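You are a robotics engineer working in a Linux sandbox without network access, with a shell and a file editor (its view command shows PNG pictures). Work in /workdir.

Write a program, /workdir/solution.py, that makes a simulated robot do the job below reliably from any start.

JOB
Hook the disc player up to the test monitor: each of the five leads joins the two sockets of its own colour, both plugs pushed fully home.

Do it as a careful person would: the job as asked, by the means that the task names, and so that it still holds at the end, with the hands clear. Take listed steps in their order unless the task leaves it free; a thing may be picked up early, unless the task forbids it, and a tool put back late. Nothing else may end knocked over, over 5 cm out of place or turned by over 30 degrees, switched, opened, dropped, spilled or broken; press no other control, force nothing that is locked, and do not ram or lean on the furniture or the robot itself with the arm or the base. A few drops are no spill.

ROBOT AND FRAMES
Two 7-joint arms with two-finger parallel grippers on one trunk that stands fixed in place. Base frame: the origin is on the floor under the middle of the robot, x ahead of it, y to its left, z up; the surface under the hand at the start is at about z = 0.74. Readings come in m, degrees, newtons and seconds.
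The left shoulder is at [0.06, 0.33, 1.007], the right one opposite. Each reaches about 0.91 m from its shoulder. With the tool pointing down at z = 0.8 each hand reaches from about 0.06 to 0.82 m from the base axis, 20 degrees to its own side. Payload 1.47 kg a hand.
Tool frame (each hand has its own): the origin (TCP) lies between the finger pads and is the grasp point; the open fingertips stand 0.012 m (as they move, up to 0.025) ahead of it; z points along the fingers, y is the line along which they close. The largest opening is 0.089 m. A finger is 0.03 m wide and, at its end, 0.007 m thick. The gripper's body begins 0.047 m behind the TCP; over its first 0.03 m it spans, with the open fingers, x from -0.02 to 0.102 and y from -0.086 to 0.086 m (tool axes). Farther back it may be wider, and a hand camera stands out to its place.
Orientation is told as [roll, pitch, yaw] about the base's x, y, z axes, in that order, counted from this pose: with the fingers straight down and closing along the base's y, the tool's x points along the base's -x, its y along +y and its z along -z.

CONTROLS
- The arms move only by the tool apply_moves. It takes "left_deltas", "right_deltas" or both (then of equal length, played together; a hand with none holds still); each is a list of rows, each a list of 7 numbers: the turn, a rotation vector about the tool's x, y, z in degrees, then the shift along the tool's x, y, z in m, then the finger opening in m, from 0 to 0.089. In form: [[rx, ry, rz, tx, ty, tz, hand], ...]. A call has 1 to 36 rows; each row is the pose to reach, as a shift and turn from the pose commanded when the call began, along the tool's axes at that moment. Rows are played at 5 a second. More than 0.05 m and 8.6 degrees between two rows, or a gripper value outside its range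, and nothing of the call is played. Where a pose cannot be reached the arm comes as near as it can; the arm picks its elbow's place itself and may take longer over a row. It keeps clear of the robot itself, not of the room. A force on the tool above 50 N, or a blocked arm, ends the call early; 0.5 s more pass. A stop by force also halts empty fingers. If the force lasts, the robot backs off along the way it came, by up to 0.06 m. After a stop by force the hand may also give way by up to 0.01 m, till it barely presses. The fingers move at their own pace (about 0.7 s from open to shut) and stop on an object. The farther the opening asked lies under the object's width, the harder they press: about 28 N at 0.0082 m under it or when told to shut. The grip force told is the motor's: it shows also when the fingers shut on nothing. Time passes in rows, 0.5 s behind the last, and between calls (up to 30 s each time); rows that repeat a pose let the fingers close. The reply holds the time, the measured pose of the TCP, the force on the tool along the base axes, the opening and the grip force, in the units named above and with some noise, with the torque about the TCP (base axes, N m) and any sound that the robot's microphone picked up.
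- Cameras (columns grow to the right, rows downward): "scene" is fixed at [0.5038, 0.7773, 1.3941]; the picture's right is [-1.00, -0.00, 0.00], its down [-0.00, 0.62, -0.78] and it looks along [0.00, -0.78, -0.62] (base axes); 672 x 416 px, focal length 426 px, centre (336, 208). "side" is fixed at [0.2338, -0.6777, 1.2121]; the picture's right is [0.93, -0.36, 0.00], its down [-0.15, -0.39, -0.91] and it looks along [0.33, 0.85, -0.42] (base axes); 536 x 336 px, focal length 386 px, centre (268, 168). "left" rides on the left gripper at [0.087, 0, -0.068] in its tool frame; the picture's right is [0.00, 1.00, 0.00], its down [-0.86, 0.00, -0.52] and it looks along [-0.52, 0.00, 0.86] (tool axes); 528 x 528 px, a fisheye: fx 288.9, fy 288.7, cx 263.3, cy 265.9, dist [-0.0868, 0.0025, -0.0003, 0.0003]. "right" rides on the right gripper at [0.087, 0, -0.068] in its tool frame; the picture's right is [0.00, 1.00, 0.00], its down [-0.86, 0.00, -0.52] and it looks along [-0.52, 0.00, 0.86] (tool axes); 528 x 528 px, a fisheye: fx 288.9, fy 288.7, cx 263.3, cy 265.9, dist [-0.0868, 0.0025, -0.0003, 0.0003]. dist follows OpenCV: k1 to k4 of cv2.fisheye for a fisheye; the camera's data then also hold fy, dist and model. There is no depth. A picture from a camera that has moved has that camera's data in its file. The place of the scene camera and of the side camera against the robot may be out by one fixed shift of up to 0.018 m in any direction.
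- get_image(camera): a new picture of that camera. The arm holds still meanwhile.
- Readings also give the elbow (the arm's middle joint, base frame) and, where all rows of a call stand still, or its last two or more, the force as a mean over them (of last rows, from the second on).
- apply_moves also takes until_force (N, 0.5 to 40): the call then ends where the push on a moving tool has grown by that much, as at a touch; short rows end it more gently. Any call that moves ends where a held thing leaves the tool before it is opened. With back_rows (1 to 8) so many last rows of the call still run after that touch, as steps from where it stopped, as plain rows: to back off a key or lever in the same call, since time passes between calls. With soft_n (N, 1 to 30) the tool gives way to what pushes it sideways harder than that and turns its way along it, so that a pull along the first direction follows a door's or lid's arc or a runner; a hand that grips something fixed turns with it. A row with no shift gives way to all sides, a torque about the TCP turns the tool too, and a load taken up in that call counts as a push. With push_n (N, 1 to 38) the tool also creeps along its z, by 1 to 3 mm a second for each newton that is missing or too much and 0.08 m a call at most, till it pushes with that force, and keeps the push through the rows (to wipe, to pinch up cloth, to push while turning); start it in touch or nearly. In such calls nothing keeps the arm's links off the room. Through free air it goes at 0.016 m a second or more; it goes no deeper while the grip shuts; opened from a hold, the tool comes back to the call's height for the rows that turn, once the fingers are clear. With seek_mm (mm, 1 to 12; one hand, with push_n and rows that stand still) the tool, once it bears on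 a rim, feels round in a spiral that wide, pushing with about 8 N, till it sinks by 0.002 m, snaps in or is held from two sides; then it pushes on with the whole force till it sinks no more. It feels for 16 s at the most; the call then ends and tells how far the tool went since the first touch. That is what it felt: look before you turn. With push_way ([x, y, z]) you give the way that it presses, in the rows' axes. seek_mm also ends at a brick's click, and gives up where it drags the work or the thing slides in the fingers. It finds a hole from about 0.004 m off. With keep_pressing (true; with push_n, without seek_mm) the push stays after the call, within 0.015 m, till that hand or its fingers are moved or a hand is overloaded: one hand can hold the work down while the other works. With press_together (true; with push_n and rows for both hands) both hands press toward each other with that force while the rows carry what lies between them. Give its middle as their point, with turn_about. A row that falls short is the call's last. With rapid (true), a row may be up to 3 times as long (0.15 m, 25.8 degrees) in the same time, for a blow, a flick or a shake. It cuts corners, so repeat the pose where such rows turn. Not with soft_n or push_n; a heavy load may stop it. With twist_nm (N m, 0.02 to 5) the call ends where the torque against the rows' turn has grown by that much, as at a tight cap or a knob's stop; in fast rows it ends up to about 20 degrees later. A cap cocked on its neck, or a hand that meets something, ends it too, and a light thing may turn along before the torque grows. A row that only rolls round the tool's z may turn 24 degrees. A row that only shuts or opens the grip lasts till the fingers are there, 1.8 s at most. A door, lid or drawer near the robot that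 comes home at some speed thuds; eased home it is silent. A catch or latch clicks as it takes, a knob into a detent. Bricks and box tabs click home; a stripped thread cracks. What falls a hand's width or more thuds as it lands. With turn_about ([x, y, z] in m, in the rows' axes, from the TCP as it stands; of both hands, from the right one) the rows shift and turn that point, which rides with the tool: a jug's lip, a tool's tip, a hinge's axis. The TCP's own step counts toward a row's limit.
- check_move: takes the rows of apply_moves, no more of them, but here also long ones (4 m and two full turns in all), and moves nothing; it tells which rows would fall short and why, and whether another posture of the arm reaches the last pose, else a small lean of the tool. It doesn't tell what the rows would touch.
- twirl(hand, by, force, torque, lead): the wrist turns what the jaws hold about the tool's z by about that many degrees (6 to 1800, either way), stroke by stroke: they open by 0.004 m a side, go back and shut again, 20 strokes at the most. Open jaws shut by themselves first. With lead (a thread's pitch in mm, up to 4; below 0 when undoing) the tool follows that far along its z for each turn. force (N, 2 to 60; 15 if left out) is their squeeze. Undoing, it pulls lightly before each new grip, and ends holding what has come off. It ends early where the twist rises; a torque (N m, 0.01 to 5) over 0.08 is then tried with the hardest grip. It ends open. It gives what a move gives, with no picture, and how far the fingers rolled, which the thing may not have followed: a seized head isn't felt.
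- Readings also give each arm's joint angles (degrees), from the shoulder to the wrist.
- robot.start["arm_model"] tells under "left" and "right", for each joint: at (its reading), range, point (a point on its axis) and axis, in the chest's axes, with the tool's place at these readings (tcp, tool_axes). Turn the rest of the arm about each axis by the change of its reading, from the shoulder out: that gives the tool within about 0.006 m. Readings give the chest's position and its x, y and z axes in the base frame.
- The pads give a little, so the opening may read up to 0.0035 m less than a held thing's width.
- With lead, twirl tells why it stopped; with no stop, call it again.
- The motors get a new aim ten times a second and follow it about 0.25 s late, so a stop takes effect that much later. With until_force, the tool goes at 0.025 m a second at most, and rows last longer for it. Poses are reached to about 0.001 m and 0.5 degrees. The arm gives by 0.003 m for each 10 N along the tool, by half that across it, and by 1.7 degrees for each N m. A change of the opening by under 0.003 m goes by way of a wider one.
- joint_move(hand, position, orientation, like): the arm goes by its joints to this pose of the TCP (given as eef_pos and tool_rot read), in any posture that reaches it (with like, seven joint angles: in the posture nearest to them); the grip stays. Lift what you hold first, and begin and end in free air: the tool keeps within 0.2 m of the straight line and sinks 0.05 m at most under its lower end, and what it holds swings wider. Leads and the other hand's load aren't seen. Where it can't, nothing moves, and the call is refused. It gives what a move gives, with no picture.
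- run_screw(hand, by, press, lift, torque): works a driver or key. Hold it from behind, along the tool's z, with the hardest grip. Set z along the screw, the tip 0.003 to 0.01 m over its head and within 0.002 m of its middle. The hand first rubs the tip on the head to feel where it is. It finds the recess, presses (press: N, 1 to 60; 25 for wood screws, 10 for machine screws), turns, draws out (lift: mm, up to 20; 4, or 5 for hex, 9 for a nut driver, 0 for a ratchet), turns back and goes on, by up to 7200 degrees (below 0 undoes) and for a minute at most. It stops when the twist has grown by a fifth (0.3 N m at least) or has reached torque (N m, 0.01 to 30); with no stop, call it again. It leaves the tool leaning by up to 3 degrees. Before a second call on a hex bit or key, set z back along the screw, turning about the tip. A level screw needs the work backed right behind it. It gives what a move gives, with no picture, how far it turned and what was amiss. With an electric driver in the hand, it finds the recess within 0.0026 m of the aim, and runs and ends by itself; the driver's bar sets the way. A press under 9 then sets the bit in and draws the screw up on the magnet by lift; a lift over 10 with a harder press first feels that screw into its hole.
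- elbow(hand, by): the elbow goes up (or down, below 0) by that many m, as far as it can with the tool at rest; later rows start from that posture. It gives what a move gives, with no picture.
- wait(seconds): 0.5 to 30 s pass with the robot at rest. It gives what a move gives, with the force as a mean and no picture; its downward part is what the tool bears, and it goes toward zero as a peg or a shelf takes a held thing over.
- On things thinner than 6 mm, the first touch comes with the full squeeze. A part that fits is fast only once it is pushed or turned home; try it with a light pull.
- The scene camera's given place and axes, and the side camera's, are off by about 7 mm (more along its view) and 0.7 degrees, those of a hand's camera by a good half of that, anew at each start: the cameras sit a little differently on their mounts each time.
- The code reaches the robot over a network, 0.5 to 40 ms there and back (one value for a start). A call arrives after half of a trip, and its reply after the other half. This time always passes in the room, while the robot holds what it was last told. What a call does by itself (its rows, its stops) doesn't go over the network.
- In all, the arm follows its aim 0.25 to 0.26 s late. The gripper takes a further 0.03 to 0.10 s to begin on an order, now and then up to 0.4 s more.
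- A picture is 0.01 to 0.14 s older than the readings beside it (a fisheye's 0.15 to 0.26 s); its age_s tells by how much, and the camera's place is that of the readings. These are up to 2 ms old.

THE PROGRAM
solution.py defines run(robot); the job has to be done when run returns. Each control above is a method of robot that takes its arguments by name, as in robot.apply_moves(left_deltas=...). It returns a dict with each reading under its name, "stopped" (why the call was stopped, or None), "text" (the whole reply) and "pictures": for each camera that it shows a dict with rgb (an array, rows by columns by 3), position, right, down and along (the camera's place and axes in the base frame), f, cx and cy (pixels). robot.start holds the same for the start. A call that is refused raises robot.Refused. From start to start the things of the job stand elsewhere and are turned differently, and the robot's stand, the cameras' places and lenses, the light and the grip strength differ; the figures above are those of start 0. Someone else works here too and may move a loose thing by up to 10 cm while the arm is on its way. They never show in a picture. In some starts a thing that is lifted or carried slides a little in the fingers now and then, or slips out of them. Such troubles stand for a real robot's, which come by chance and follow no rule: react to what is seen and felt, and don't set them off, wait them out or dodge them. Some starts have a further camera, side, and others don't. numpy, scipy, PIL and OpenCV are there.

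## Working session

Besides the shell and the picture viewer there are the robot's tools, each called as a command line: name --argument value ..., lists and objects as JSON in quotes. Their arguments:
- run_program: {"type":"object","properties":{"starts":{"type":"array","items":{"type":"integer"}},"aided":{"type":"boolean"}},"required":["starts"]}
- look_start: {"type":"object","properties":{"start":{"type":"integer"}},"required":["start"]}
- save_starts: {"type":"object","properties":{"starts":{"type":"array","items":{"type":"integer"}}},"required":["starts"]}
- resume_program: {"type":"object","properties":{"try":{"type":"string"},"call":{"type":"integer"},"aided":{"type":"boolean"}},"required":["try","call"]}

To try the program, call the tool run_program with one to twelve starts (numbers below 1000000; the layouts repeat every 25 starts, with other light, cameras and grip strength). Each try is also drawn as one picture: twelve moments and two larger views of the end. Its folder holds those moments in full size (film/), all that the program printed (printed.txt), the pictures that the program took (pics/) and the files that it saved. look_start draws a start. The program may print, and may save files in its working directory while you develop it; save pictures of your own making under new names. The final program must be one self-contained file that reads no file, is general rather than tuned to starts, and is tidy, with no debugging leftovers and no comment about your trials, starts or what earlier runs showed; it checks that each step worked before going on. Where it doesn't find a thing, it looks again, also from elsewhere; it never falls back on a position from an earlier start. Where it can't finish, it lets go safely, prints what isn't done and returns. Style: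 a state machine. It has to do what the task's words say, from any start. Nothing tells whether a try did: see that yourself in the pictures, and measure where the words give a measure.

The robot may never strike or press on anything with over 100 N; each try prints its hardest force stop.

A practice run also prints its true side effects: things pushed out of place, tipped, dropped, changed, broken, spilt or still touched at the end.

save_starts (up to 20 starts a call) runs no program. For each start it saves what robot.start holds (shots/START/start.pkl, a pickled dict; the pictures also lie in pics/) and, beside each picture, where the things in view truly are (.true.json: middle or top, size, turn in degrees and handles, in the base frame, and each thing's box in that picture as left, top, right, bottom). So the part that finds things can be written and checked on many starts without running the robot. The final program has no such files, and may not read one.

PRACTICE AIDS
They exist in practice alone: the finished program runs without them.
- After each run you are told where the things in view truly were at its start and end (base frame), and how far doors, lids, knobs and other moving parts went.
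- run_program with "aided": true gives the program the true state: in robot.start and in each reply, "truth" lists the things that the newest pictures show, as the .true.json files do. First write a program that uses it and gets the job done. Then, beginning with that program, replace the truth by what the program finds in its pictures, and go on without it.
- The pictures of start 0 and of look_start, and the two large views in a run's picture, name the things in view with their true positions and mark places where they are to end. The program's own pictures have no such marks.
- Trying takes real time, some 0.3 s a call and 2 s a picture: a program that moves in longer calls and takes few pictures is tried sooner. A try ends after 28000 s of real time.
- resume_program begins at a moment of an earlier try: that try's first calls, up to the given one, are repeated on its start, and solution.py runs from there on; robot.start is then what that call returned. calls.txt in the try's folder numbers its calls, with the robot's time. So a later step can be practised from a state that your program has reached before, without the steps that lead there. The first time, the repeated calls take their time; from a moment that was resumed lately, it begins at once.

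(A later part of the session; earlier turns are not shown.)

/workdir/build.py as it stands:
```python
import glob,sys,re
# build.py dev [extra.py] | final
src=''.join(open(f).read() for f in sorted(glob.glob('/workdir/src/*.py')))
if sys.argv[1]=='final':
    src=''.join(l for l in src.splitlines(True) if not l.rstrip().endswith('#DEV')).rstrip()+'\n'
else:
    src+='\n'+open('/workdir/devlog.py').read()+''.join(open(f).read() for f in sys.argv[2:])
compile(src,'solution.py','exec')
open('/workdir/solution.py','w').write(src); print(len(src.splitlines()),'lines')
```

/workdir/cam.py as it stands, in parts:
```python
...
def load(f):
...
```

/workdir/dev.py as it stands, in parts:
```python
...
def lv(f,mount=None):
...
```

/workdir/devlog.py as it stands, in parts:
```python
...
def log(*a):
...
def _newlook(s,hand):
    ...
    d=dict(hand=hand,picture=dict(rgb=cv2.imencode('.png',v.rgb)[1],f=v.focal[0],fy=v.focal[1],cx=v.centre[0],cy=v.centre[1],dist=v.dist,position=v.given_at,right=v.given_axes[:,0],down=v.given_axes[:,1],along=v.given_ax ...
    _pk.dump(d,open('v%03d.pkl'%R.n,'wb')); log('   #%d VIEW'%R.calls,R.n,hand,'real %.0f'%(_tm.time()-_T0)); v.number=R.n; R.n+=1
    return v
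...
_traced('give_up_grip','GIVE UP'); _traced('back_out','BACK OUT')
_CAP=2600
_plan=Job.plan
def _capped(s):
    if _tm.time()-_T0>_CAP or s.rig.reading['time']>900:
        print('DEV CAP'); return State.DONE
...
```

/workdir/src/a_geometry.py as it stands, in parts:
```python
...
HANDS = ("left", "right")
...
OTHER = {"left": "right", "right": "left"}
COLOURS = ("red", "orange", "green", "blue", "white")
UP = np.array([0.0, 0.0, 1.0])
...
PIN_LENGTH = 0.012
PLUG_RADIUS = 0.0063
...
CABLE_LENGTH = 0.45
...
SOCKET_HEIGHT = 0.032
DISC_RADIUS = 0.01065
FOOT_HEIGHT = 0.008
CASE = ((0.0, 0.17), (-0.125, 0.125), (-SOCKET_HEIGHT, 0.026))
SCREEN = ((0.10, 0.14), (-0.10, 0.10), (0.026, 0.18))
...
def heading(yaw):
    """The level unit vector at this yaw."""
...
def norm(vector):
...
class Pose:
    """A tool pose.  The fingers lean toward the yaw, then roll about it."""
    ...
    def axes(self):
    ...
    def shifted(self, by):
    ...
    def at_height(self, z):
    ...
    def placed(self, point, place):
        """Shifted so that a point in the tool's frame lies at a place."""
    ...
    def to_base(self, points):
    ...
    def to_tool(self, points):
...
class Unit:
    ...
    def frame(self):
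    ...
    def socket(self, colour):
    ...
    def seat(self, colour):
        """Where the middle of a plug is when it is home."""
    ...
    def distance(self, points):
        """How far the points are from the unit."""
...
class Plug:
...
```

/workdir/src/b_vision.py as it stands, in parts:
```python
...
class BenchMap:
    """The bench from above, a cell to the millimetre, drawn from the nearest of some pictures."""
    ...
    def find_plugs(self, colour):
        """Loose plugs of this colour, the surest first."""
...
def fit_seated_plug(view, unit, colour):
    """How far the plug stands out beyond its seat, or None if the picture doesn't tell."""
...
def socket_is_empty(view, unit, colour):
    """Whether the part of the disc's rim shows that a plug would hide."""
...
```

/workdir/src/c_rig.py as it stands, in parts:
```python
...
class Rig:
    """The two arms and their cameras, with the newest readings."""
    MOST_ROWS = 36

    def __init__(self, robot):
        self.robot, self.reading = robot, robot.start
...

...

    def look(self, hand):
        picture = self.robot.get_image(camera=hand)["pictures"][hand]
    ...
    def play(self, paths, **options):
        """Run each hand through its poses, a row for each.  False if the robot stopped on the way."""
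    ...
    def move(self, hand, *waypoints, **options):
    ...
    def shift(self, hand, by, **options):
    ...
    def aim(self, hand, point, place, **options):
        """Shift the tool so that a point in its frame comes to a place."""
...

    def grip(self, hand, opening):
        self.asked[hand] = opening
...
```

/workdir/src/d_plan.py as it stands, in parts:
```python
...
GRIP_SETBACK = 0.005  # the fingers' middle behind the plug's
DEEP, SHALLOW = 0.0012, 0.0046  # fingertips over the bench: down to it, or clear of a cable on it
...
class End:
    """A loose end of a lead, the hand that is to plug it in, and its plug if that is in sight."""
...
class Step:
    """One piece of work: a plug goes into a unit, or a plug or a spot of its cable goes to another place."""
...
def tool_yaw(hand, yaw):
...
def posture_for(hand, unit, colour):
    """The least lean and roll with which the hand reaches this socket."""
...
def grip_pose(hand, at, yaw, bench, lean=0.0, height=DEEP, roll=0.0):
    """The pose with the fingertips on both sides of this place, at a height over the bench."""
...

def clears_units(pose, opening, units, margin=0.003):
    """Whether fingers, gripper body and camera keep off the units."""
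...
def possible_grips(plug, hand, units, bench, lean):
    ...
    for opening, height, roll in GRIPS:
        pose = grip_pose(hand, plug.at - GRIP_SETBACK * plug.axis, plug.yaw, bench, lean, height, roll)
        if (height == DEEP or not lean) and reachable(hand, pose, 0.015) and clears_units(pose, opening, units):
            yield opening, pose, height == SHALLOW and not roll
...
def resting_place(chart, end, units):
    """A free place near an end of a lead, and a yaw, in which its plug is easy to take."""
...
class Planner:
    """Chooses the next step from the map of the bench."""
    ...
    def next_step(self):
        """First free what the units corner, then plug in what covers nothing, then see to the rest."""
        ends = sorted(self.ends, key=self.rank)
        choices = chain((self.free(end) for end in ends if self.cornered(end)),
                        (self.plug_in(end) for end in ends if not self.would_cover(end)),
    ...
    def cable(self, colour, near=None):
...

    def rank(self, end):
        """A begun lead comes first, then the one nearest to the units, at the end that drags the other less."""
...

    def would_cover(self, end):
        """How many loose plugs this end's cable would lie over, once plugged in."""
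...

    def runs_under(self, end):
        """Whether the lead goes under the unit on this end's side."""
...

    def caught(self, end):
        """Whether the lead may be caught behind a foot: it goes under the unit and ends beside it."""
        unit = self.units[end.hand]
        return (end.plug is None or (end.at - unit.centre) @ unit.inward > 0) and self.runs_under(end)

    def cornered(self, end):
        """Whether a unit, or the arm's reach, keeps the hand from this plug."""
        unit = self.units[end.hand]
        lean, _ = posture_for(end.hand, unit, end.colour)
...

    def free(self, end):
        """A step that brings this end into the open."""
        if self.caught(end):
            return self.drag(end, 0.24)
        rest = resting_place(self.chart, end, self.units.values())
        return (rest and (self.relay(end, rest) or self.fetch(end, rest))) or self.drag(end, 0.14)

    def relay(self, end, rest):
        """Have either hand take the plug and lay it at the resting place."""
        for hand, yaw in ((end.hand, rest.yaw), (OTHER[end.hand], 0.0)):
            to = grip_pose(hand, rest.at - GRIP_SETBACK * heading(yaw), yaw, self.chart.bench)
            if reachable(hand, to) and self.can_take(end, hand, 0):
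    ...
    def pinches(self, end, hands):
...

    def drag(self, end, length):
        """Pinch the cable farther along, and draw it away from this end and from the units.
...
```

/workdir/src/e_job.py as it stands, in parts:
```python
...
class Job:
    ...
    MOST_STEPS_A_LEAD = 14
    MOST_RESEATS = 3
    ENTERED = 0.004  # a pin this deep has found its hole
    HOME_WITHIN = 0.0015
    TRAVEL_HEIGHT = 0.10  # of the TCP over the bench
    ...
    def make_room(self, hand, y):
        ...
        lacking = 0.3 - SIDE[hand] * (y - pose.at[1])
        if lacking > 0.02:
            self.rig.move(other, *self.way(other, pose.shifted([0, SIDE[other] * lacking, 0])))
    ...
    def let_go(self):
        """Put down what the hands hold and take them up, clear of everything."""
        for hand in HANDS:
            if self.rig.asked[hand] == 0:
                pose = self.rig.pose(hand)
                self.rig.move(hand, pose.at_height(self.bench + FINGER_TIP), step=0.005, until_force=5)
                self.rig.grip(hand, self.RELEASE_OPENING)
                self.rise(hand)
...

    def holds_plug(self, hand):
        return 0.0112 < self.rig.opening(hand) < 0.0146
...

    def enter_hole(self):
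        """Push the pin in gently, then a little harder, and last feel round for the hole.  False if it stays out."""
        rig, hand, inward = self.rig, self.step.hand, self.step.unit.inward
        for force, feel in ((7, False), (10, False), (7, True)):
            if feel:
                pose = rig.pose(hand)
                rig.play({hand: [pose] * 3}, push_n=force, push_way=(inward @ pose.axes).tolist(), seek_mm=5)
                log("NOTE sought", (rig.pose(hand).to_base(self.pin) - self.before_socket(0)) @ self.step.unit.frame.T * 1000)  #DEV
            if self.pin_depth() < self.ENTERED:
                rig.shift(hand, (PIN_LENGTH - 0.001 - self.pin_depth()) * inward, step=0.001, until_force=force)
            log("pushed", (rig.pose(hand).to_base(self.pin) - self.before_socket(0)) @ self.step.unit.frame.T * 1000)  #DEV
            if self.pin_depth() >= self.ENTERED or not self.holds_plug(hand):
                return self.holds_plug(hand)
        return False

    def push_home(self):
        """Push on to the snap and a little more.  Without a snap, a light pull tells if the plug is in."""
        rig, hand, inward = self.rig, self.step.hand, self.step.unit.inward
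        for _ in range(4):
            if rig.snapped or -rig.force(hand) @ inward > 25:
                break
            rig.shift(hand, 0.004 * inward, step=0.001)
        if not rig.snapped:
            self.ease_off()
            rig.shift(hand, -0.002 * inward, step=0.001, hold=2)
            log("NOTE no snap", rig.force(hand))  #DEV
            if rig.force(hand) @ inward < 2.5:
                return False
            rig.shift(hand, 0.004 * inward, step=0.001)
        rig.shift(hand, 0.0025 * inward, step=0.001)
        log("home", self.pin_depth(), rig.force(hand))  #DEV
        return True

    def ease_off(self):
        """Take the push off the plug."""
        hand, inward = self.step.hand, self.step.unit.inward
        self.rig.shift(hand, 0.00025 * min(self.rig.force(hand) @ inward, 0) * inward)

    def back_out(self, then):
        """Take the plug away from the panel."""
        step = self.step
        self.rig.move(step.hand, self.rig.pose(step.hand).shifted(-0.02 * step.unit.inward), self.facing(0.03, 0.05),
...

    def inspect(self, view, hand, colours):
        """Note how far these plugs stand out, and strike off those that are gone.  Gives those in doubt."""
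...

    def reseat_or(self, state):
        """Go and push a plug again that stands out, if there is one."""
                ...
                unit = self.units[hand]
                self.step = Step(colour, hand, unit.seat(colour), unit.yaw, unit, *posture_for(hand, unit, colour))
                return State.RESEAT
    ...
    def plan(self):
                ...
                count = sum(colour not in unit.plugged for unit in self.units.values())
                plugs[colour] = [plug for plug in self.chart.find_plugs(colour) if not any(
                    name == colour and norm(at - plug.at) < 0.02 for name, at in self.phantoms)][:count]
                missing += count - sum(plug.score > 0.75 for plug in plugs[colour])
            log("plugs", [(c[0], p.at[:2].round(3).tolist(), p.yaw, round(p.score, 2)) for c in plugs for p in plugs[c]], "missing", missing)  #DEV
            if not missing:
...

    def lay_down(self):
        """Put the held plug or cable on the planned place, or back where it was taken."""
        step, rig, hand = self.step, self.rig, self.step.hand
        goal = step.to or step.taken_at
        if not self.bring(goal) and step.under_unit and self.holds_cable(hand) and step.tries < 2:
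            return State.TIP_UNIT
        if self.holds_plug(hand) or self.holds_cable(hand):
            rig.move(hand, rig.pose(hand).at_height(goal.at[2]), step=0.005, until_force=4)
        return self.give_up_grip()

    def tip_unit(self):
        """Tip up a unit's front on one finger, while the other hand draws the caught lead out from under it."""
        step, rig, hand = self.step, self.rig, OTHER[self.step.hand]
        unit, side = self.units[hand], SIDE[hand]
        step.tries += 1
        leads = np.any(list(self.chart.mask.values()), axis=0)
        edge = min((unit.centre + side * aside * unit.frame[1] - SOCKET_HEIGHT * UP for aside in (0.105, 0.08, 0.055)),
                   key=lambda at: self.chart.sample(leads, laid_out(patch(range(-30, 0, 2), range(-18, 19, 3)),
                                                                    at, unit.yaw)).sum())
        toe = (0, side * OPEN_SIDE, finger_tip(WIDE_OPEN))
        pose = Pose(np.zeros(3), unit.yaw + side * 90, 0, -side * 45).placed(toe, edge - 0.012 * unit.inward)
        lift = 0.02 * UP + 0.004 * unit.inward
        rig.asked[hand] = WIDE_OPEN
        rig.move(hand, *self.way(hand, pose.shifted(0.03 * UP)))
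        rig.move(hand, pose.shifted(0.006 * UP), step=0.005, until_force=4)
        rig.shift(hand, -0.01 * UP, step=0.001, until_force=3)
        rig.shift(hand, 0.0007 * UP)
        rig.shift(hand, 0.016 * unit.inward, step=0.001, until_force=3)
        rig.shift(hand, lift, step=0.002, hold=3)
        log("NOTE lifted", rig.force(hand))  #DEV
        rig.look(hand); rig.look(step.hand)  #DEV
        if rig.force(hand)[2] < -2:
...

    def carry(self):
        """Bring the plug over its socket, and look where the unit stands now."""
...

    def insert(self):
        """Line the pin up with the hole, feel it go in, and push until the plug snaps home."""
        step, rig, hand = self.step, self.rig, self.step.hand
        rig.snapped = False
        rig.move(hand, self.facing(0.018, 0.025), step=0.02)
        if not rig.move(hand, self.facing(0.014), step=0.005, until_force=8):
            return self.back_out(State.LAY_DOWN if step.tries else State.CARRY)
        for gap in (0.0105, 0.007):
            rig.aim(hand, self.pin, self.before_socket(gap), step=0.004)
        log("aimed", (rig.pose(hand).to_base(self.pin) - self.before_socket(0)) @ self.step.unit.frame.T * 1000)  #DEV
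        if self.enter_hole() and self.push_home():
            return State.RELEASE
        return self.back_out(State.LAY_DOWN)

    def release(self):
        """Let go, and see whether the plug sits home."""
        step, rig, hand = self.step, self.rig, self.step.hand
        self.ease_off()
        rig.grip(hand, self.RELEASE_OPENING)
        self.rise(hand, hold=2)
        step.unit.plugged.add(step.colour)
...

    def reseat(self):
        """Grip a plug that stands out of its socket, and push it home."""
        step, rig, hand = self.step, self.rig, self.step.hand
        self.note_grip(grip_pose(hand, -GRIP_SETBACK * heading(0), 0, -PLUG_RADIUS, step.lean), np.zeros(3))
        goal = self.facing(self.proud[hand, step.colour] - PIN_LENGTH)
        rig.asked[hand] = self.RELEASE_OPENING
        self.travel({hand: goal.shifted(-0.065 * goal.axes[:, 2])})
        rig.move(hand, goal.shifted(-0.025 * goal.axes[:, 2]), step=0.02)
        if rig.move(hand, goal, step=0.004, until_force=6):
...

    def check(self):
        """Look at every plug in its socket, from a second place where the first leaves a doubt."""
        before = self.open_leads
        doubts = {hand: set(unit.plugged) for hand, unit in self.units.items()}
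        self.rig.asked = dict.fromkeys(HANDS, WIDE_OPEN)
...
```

```bash
cd /workdir && cp -r src src_v2 && python3 - <<'E'
import re
def sub(f,a,b,n=1):
    s=open(f).read(); assert s.count(a)>=1,(f,a); 
    if n==1: assert s.count(a)==1,(f,a,s.count(a))
    open(f,'w').write(s.replace(a,b))
def between(f,a,b,new):
    s=open(f).read(); i=s.index(a); j=s.index(b,i); open(f,'w').write(s[:i]+new+s[j:])
G,R,P,J=('src/%s.py'%n for n in('a_geometry','c_rig','d_plan','e_job'))
sub(G,"FOOT_HEIGHT = 0.008\n","")
# rig
sub(R,"    MOST_ROWS = 36\n","    MOST_ROWS = 36\n    ELBOW_HEIGHT = 1.18\n")
sub(R,"    def look(self, hand):",'''    def is_at(self, hand, pose):
        now = self.pose(hand)
        return norm(now.at - pose.at) < 0.006 and norm(now.angles - pose.angles) < 2.5

    def look(self, hand):''')
sub(R,"    def grip(self, hand, opening):",'''    def ease_arm(self, hand):
        """Lower an elbow that has crept up, which would bring the joints to their ends."""
        excess = self.reading[f"{hand}_elbow"][2] - self.ELBOW_HEIGHT
        if excess > 0.04:
            self.reading = self.robot.elbow(hand=hand, by=-excess)

    def grip(self, hand, opening):''')
# planner
sub(P,"def clears_units(",'''def plug_pose(hand, plug, bench, lean=0.0, height=DEEP, roll=0.0):
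    """The pose in which the hand takes this plug, or lays it down."""
    return grip_pose(hand, plug.at - GRIP_SETBACK * plug.axis, plug.yaw, bench, lean, height, roll)


def clears_units(''')
sub(P,"pose = grip_pose(hand, plug.at - GRIP_SETBACK * plug.axis, plug.yaw, bench, lean, height, roll)\n        if (height","pose = plug_pose(hand, plug, bench, lean, height, roll)\n        if (height")
sub(P,"to = grip_pose(hand, rest.at - GRIP_SETBACK * heading(yaw), yaw, self.chart.bench)","to = plug_pose(hand, Plug(end.colour, rest.at, yaw), self.chart.bench)")
sub(P,'''        ends = sorted(self.ends, key=self.rank)
''','''        ends = sorted((end for end in self.ends if not any(map(self.caught, self.partners(end)))), key=self.rank)
''')
between(P,"    def rank(self, end):","    def would_cover",'''    def partners(self, end):
        """The other end of this lead, if that is loose too."""
        return [other for other in self.ends if other.colour == end.colour and other is not end]

    def rank(self, end):
        """A begun lead comes first, then the one nearest to the units, at the end that drags the other less."""
        spans = [norm(self.units[end.hand].seat(end.colour) - other.at) for other in self.partners(end)]
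        return len(spans), -self.cable(end.colour)[:, 0].mean(), spans

''')
between(P,"    def runs_under(self, end):","    def cornered",'''    def caught(self, end):
        """Whether the lead may be caught behind a foot: it goes under the unit, and ends beside it or won't come."""
        unit = self.units[end.hand]
        return ((end.plug is None or (end.at - unit.centre) @ unit.inward > 0
                 or self.attempts_at(end.colour, end.at) >= 2)
                and unit.distance(self.cable(end.colour, end.at)).min() < 0.006)

''')
between(P,"    def free(self, end):","    def relay",'''    def free(self, end):
        """A step that brings this end into the open."""
        if self.caught(end):
            return self.draw_out(end)
        rest = resting_place(self.chart, end, self.units.values())
        return (rest and (self.relay(end, rest) or self.fetch(end, rest))) or self.drag(end)

''')
s=open(P).read(); i=s.index("    def drag(self, end, length):")
open(P,'w').write(s[:i]+'''    def pull(self, end, hand, at, yaw, lengths, slants):
        """Where a hand that holds the lead at a place can take it: away from this end, and from the units."""
        tail = norm(at - end.at)
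        for length, slant in product(lengths, slants):
            way = (at - end.at) * [1, 1, 0] / tail - slant * self.units[end.hand].inward
            place = at + length * way / norm(way)
            to = grip_pose(hand, place, yaw, self.chart.bench)
            if (norm(place - end.at) > tail + 0.04 and self.can_lay(hand, to)
                    and all(span + tail < CABLE_LENGTH for span in self.spans(end.colour, place))):
                return to
        return None

    def drag(self, end):
        """Pinch the cable farther along, and draw this end after it."""
        for hand, at, yaw, _ in self.pinches(end, (end.hand, OTHER[end.hand])):
            to = self.pull(end, hand, at, yaw, (0.14, 0.11, 0.08), (1.15,))
            if to:
                return Step(end.colour, hand, at, yaw, to=to, by_cable=True)
        return None

    def draw_out(self, end):
        """Have the far hand draw a caught lead out, once the unit has a plug in it to be tipped up by."""
        hand = OTHER[end.hand]
        if not self.units[end.hand].plugged:
            others = [other for other in self.ends if other.hand == end.hand and other is not end]
            return next(filter(None, map(self.plug_in, sorted(others, key=self.would_cover))), None)
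        holds = [(other.at, other.plug.yaw, False) for other in self.partners(end) if self.can_take(other, hand, 0)]
        holds += [(at, yaw, True) for _, at, yaw, _ in self.pinches(end, [hand])][::-1]
        for at, yaw, by_cable in holds:
            to = self.pull(end, hand, at, yaw, (0.36, 0.30, 0.24, 0.18), (0.35, 0.7, 1.15))
            if to:
                return Step(end.colour, hand, at, yaw, to=to, by_cable=by_cable, under_unit=True)
        return None
''')
# job
sub(J,"HOME_WITHIN = 0.0015","HOME_WITHIN = 0.003")
sub(J,"    MOST_RESEATS = 3","    MOST_RESEATS = 2")
sub(J,"        if lacking > 0.02:","        if lacking > 0.02 and self.rig.asked[other] > 0:")
between(J,"    def enter_hole(self):","    def ease_off",'''    def enter_hole(self):
        """Push the pin in twice, too gently to slide the unit, and last feel round for the hole.

        False if it stays out.
        """
        rig, hand, unit = self.rig, self.step.hand, self.step.unit
        for force, feel in ((6, False), (10 if unit.has_screen else 6, False), (5, True)):
            if feel:
                pose = rig.pose(hand)
                rig.play({hand: [pose] * 3}, push_n=7, push_way=(unit.inward @ pose.axes).tolist(), seek_mm=5)
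                log("NOTE sought", (rig.pose(hand).to_base(self.pin) - self.before_socket(0)) @ self.step.unit.frame.T * 1000)  #DEV
            if self.pin_depth() < self.ENTERED:
                self.ease_off()
                rig.shift(hand, (PIN_LENGTH - 0.001 - self.pin_depth()) * unit.inward, step=0.001, until_force=force)
            log("pushed", (rig.pose(hand).to_base(self.pin) - self.before_socket(0)) @ self.step.unit.frame.T * 1000)  #DEV
            if self.pin_depth() >= self.ENTERED or not self.holds_plug(hand):
                return self.holds_plug(hand)
        return False

    def push(self, length, bearing):
        """Push the plug on, bearing down on it with at least so many newtons, which keeps the unit from sliding."""
        hand = self.step.hand
        lacking = np.clip(bearing - self.rig.force(hand)[2], 0, 8)
        self.rig.shift(hand, length * self.step.unit.inward - 0.0003 * lacking * UP, step=0.001)

    def push_home(self):
        """Push on to the snap and a little more.  Without a snap, a light pull tells if the plug is in."""
        rig, hand, inward = self.rig, self.step.hand, self.step.unit.inward
        for bearing in (0, 7):
            if not rig.snapped:
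                self.push(0.004, bearing)
        if not rig.snapped:
            self.ease_off()
            rig.shift(hand, -0.002 * inward, step=0.001, hold=2)
            log("NOTE no snap", rig.force(hand))  #DEV
            if rig.force(hand) @ inward < 2.5:
                return False
            self.push(0.004, 7)
        self.push(0.0025, 0)
        log("home", self.pin_depth(), rig.force(hand))  #DEV
        return True

''')
between(J,"    def ease_off","    def back_out",'''    def ease_off(self):
        """Take the push off the plug."""
        hand, inward = self.step.hand, self.step.unit.inward
        force = self.rig.force(hand) @ inward
        if force < -2:
            self.rig.shift(hand, 0.00025 * force * inward)

''')
between(J,"    def inspect(self","    def reseat_or",'''    def grip_seated(self, hand, colour):
        """Look where the unit stands now, and grip a plug that is in it.  False if that fails."""
        rig, unit = self.rig, self.units[hand]
        lean, roll = posture_for(hand, unit, colour)
        middle = plug_pose(hand, Plug(colour, np.zeros(3), 0), -PLUG_RADIUS, lean).to_tool(np.zeros(3))

        def over(gap):
            pose = Pose(np.zeros(3), tool_yaw(hand, unit.yaw), lean, roll)
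            pose = pose.placed(middle, unit.seat(colour) - max(self.proud[hand, colour], 0) * unit.inward)
            return pose.shifted(-gap * pose.axes[:, 2])

        rig.asked[hand] = self.RELEASE_OPENING
        self.travel({hand: over(0.065)})
        if not (self.locate(rig.look(hand), unit) and rig.move(hand, over(0.06), over(0.025), step=0.02)
                and rig.move(hand, over(0), step=0.004, until_force=6)):
            return False
        rig.grip(hand, 0.0)
        return self.holds_plug(hand)

    def inspect(self, view, hand, colours):
        """Note which of these plugs are in the unit, and how far they stand out.  Gives those in doubt."""
        unit = self.units[hand]
        if not self.locate(view, unit):
            return list(colours)
        doubts = []
        for colour in colours:
            proud = fit_seated_plug(view, unit, colour)
            if socket_is_empty(view, unit, colour):
                unit.plugged.discard(colour)
                self.proud.pop((hand, colour), None)
            elif proud is None:
                doubts.append(colour)
            else:
                unit.plugged.add(colour)
                self.proud[hand, colour] = proud
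        return doubts

''')
sub(J,'''            for hand in HANDS:
                views.append(self.rig.look(hand))
''','''            for hand in HANDS:
                if index == 0:
                    self.rig.ease_arm(hand)
                views.append(self.rig.look(hand))
''')
sub(J,'''                plugs[colour] = [plug for plug in self.chart.find_plugs(colour) if not any(
                    name == colour and norm(at - plug.at) < 0.02 for name, at in self.phantoms)][:count]
                missing += count - sum(plug.score > 0.75 for plug in plugs[colour])
''','''                plugs[colour] = list(filter(self.believable, self.chart.find_plugs(colour)))[:count]
                missing += count - sum(plug.score > self.SURE_PLUG for plug in plugs[colour])
''')
sub(J,"    def holds_plug(self",'''    def believable(self, plug):
        """A doubtful plug counts only where a hand can go and look at it, and until that has shown none."""
        return ((plug.score > self.SURE_PLUG or all(unit.distance(plug.at) > 0.05 for unit in self.units.values()))
                and not any(colour == plug.colour and norm(at - plug.at) < 0.02 for colour, at in self.phantoms))

    def holds_plug(self''')
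sub(J,"    ENTERED = ","    SURE_PLUG = 0.75  # the score of a plug that needs no second look\n    ENTERED = ")
between(J,"    def lay_down(self):","    def carry(self):",'''    def lay_down(self):
        """Put the held plug or cable on the planned place, or back where it was taken."""
        step, rig, hand = self.step, self.rig, self.step.hand
        goal = step.to or step.taken_at
        arrived = self.bring(goal)
        if self.holds_plug(hand) or self.holds_cable(hand):
            if not arrived and step.under_unit and step.tries < 2:
                return State.TIP_UNIT
            rig.move(hand, rig.pose(hand).at_height(goal.at[2]), step=0.005, until_force=4)
        return self.give_up_grip()

    def tip_unit(self):
        """Tip a unit's front up by a plug that is in it, while the other hand draws the caught lead out."""
        step, rig, hand = self.step, self.rig, OTHER[self.step.hand]
        unit = self.units[hand]
        step.tries += 1
        pulled = (step.to.at - step.at) * [1, 1, 0]
        rig.shift(step.hand, -0.015 * pulled / norm(pulled))
        if self.grip_seated(hand, min(unit.plugged, key=lambda colour: norm(unit.socket(colour) - unit.centre))):
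            lift = 0.021 * UP + 0.005 * unit.inward
            rig.shift(hand, lift, step=0.002, hold=2)
            log("NOTE lifted", rig.force(hand))  #DEV
            rig.look(hand); rig.look(step.hand)  #DEV
            self.bring(step.to)
            rig.look(hand); rig.look(step.hand)  #DEV
            rig.shift(hand, -lift, step=0.001)
        rig.grip(hand, self.RELEASE_OPENING)
        self.rise(hand)
        return State.LAY_DOWN

''')
between(J,"    def insert(self):","    def release",'''    def insert(self):
        """Line the pin up with the hole, feel it go in, and push until the plug snaps home.

        A plug that misses lies askew in the fingers, so it is laid on a free place to be taken anew.
        """
        step, rig, hand = self.step, self.rig, self.step.hand
        rig.snapped = False
        rig.move(hand, self.facing(0.018, 0.025), step=0.02)
        if not (rig.move(hand, self.facing(0.014), step=0.005, until_force=8) and rig.is_at(hand, self.facing(0.014))):
            return self.back_out(State.LAY_DOWN if step.tries else State.CARRY)
        for gap in (0.0105, 0.007):
            rig.aim(hand, self.pin, self.before_socket(gap), step=0.004)
        log("aimed", (rig.pose(hand).to_base(self.pin) - self.before_socket(0)) @ self.step.unit.frame.T * 1000)  #DEV
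        if self.enter_hole() and self.push_home():
            return State.RELEASE
        rest = resting_place(self.chart, End(step.colour, hand, step.at), self.units.values())
        step.to = rest and plug_pose(hand, rest, self.bench, step.lean)
        return self.back_out(State.LAY_DOWN)

''')
between(J,"    def reseat(self):","    def check",'''    def reseat(self):
        """Grip a plug that stands out of its socket, and push it home."""
        hand, colour = self.step.hand, self.step.colour
        if self.grip_seated(hand, colour):
            self.push(self.proud[hand, colour] + 0.004, 5)
        return State.RELEASE

''')
sub(J,"doubts = {hand: set(unit.plugged) for hand, unit in self.units.items()}","doubts = dict.fromkeys(HANDS, COLOURS)")
sub(J,"self.step = Step(colour, hand, unit.seat(colour), unit.yaw, unit, *posture_for(hand, unit, colour))","self.step = Step(colour, hand, unit.seat(colour), unit.yaw, unit)")
sub('devlog.py',"log('   #%d VIEW'%R.calls,R.n,hand,'real %.0f'%(_tm.time()-_T0))","log('   #%d VIEW'%R.calls,R.n,hand,'real %.0f'%(_tm.time()-_T0),[round(x) for x in s.reading[hand+'_joint angles']],round(s.reading[hand+'_elbow'][2],2))")
sub('devlog.py',"_CAP=2600","_CAP=3300"); sub('devlog.py',"['time']>900","['time']>1100")
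E
python3 t18.py 012_start3:13 012_start24:13 012_start21:13 012_start3:54-58 && cat > t23.py <<'E'
from dev import *
for a in sys.argv[1:]:
    r,n=a.split(':'); d=glob.glob('runs/'+r)[-1]; n=int(n)
    vs=[lv(f'{d}/v{i:03d}.pkl') for i in (n-1,n)]; U=dict(zip(HANDS,vs[-1].units)); mid=np.mean([u.centre for u in U.values()],0)
    m=BenchMap(vs,U.values(),mid[2]-SOCKET_HEIGHT,mid-[0.45,0.56,0],mid+[0.14,0.56,0])
    P={c:m.find_plugs(c)[:2] for c in COLOURS}
    for u in U.values(): u.plugged={'white'}
    P.pop('white'); s=Planner(m,U,P,[]).next_step(); print(a,s.colour,s.hand,s.at.round(3),s.by_cable,s.under_unit,s.to)
E
python3 t23.py 012_start3:13 012_start24:13 012_start21:13
```

```text
012_start3:13 2.0 0.5 olCH or br! bl! gr! gl!! wr wl! rr!! rl!! => ('blue', 'left', '', '')
012_start24:13 1.8 0.4 blCH!! br gr! gl! or! ol wl wr rr!! rl => ('red', 'left', '', '')
012_start21:13 2.4 0.4 brCH bl! gr gl! ol or wr wl! rr! rl!! => ('orange', 'right', '', '')
012_start3:54-58 4.0 0.4 ol?CH gl! wl rr rl => ('white', 'left', '', '')
012_start3:13 orange right [ 0.616 -0.036  0.747] False True Pose(at=array([ 0.41781565, -0.33654818,  0.76703066]), yaw=np.float64(-108.0), lean=np.float64(0.0), roll=np.float64(0.0))
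012_start24:13 blue right [ 0.637 -0.1    0.747] False True Pose(at=array([ 0.45523646, -0.41093973,  0.76673924]), yaw=np.float64(-102.0), lean=np.float64(0.0), roll=np.float64(0.0))
012_start21:13 blue left [0.627 0.186 0.746] False True Pose(at=array([0.38581785, 0.45309088, 0.76615648]), yaw=np.float64(108.0), lean=np.float64(0.0), roll=np.float64(0.0))
```

```bash
cd /workdir && python3 - <<'E'
import json,glob,collections
S=collections.defaultdict(list)
for f in sorted(glob.glob('shots/*/pics/*scene.true.json')):
    d=json.load(open(f)); d=d if isinstance(d,list) else d.get('things',d)
    for t in d:
        if 'plug' in t['name'] or 'lead' in t['name']: continue
        S[t['name']].append((t.get('centre'),t.get('size'),t.get('foot_top_z')))
import numpy as np
for k,v in S.items():
    c=np.array([x[0] for x in v]); print(k,len(v),c.min(0),c.max(0),v[0][1],v[0][2])
E
python3 build.py dev
```

```text
blue damper 15 [0.503 0.376 0.753] [0.553 0.576 0.753] [0.015, 0.014, 0.011] [0.748, 0.759]
test monitor 2 [ 0.768 -0.034  0.844] [0.781 0.015 0.844] [0.25, 0.17, 0.208] [0.74, 0.948]
1682 lines
```

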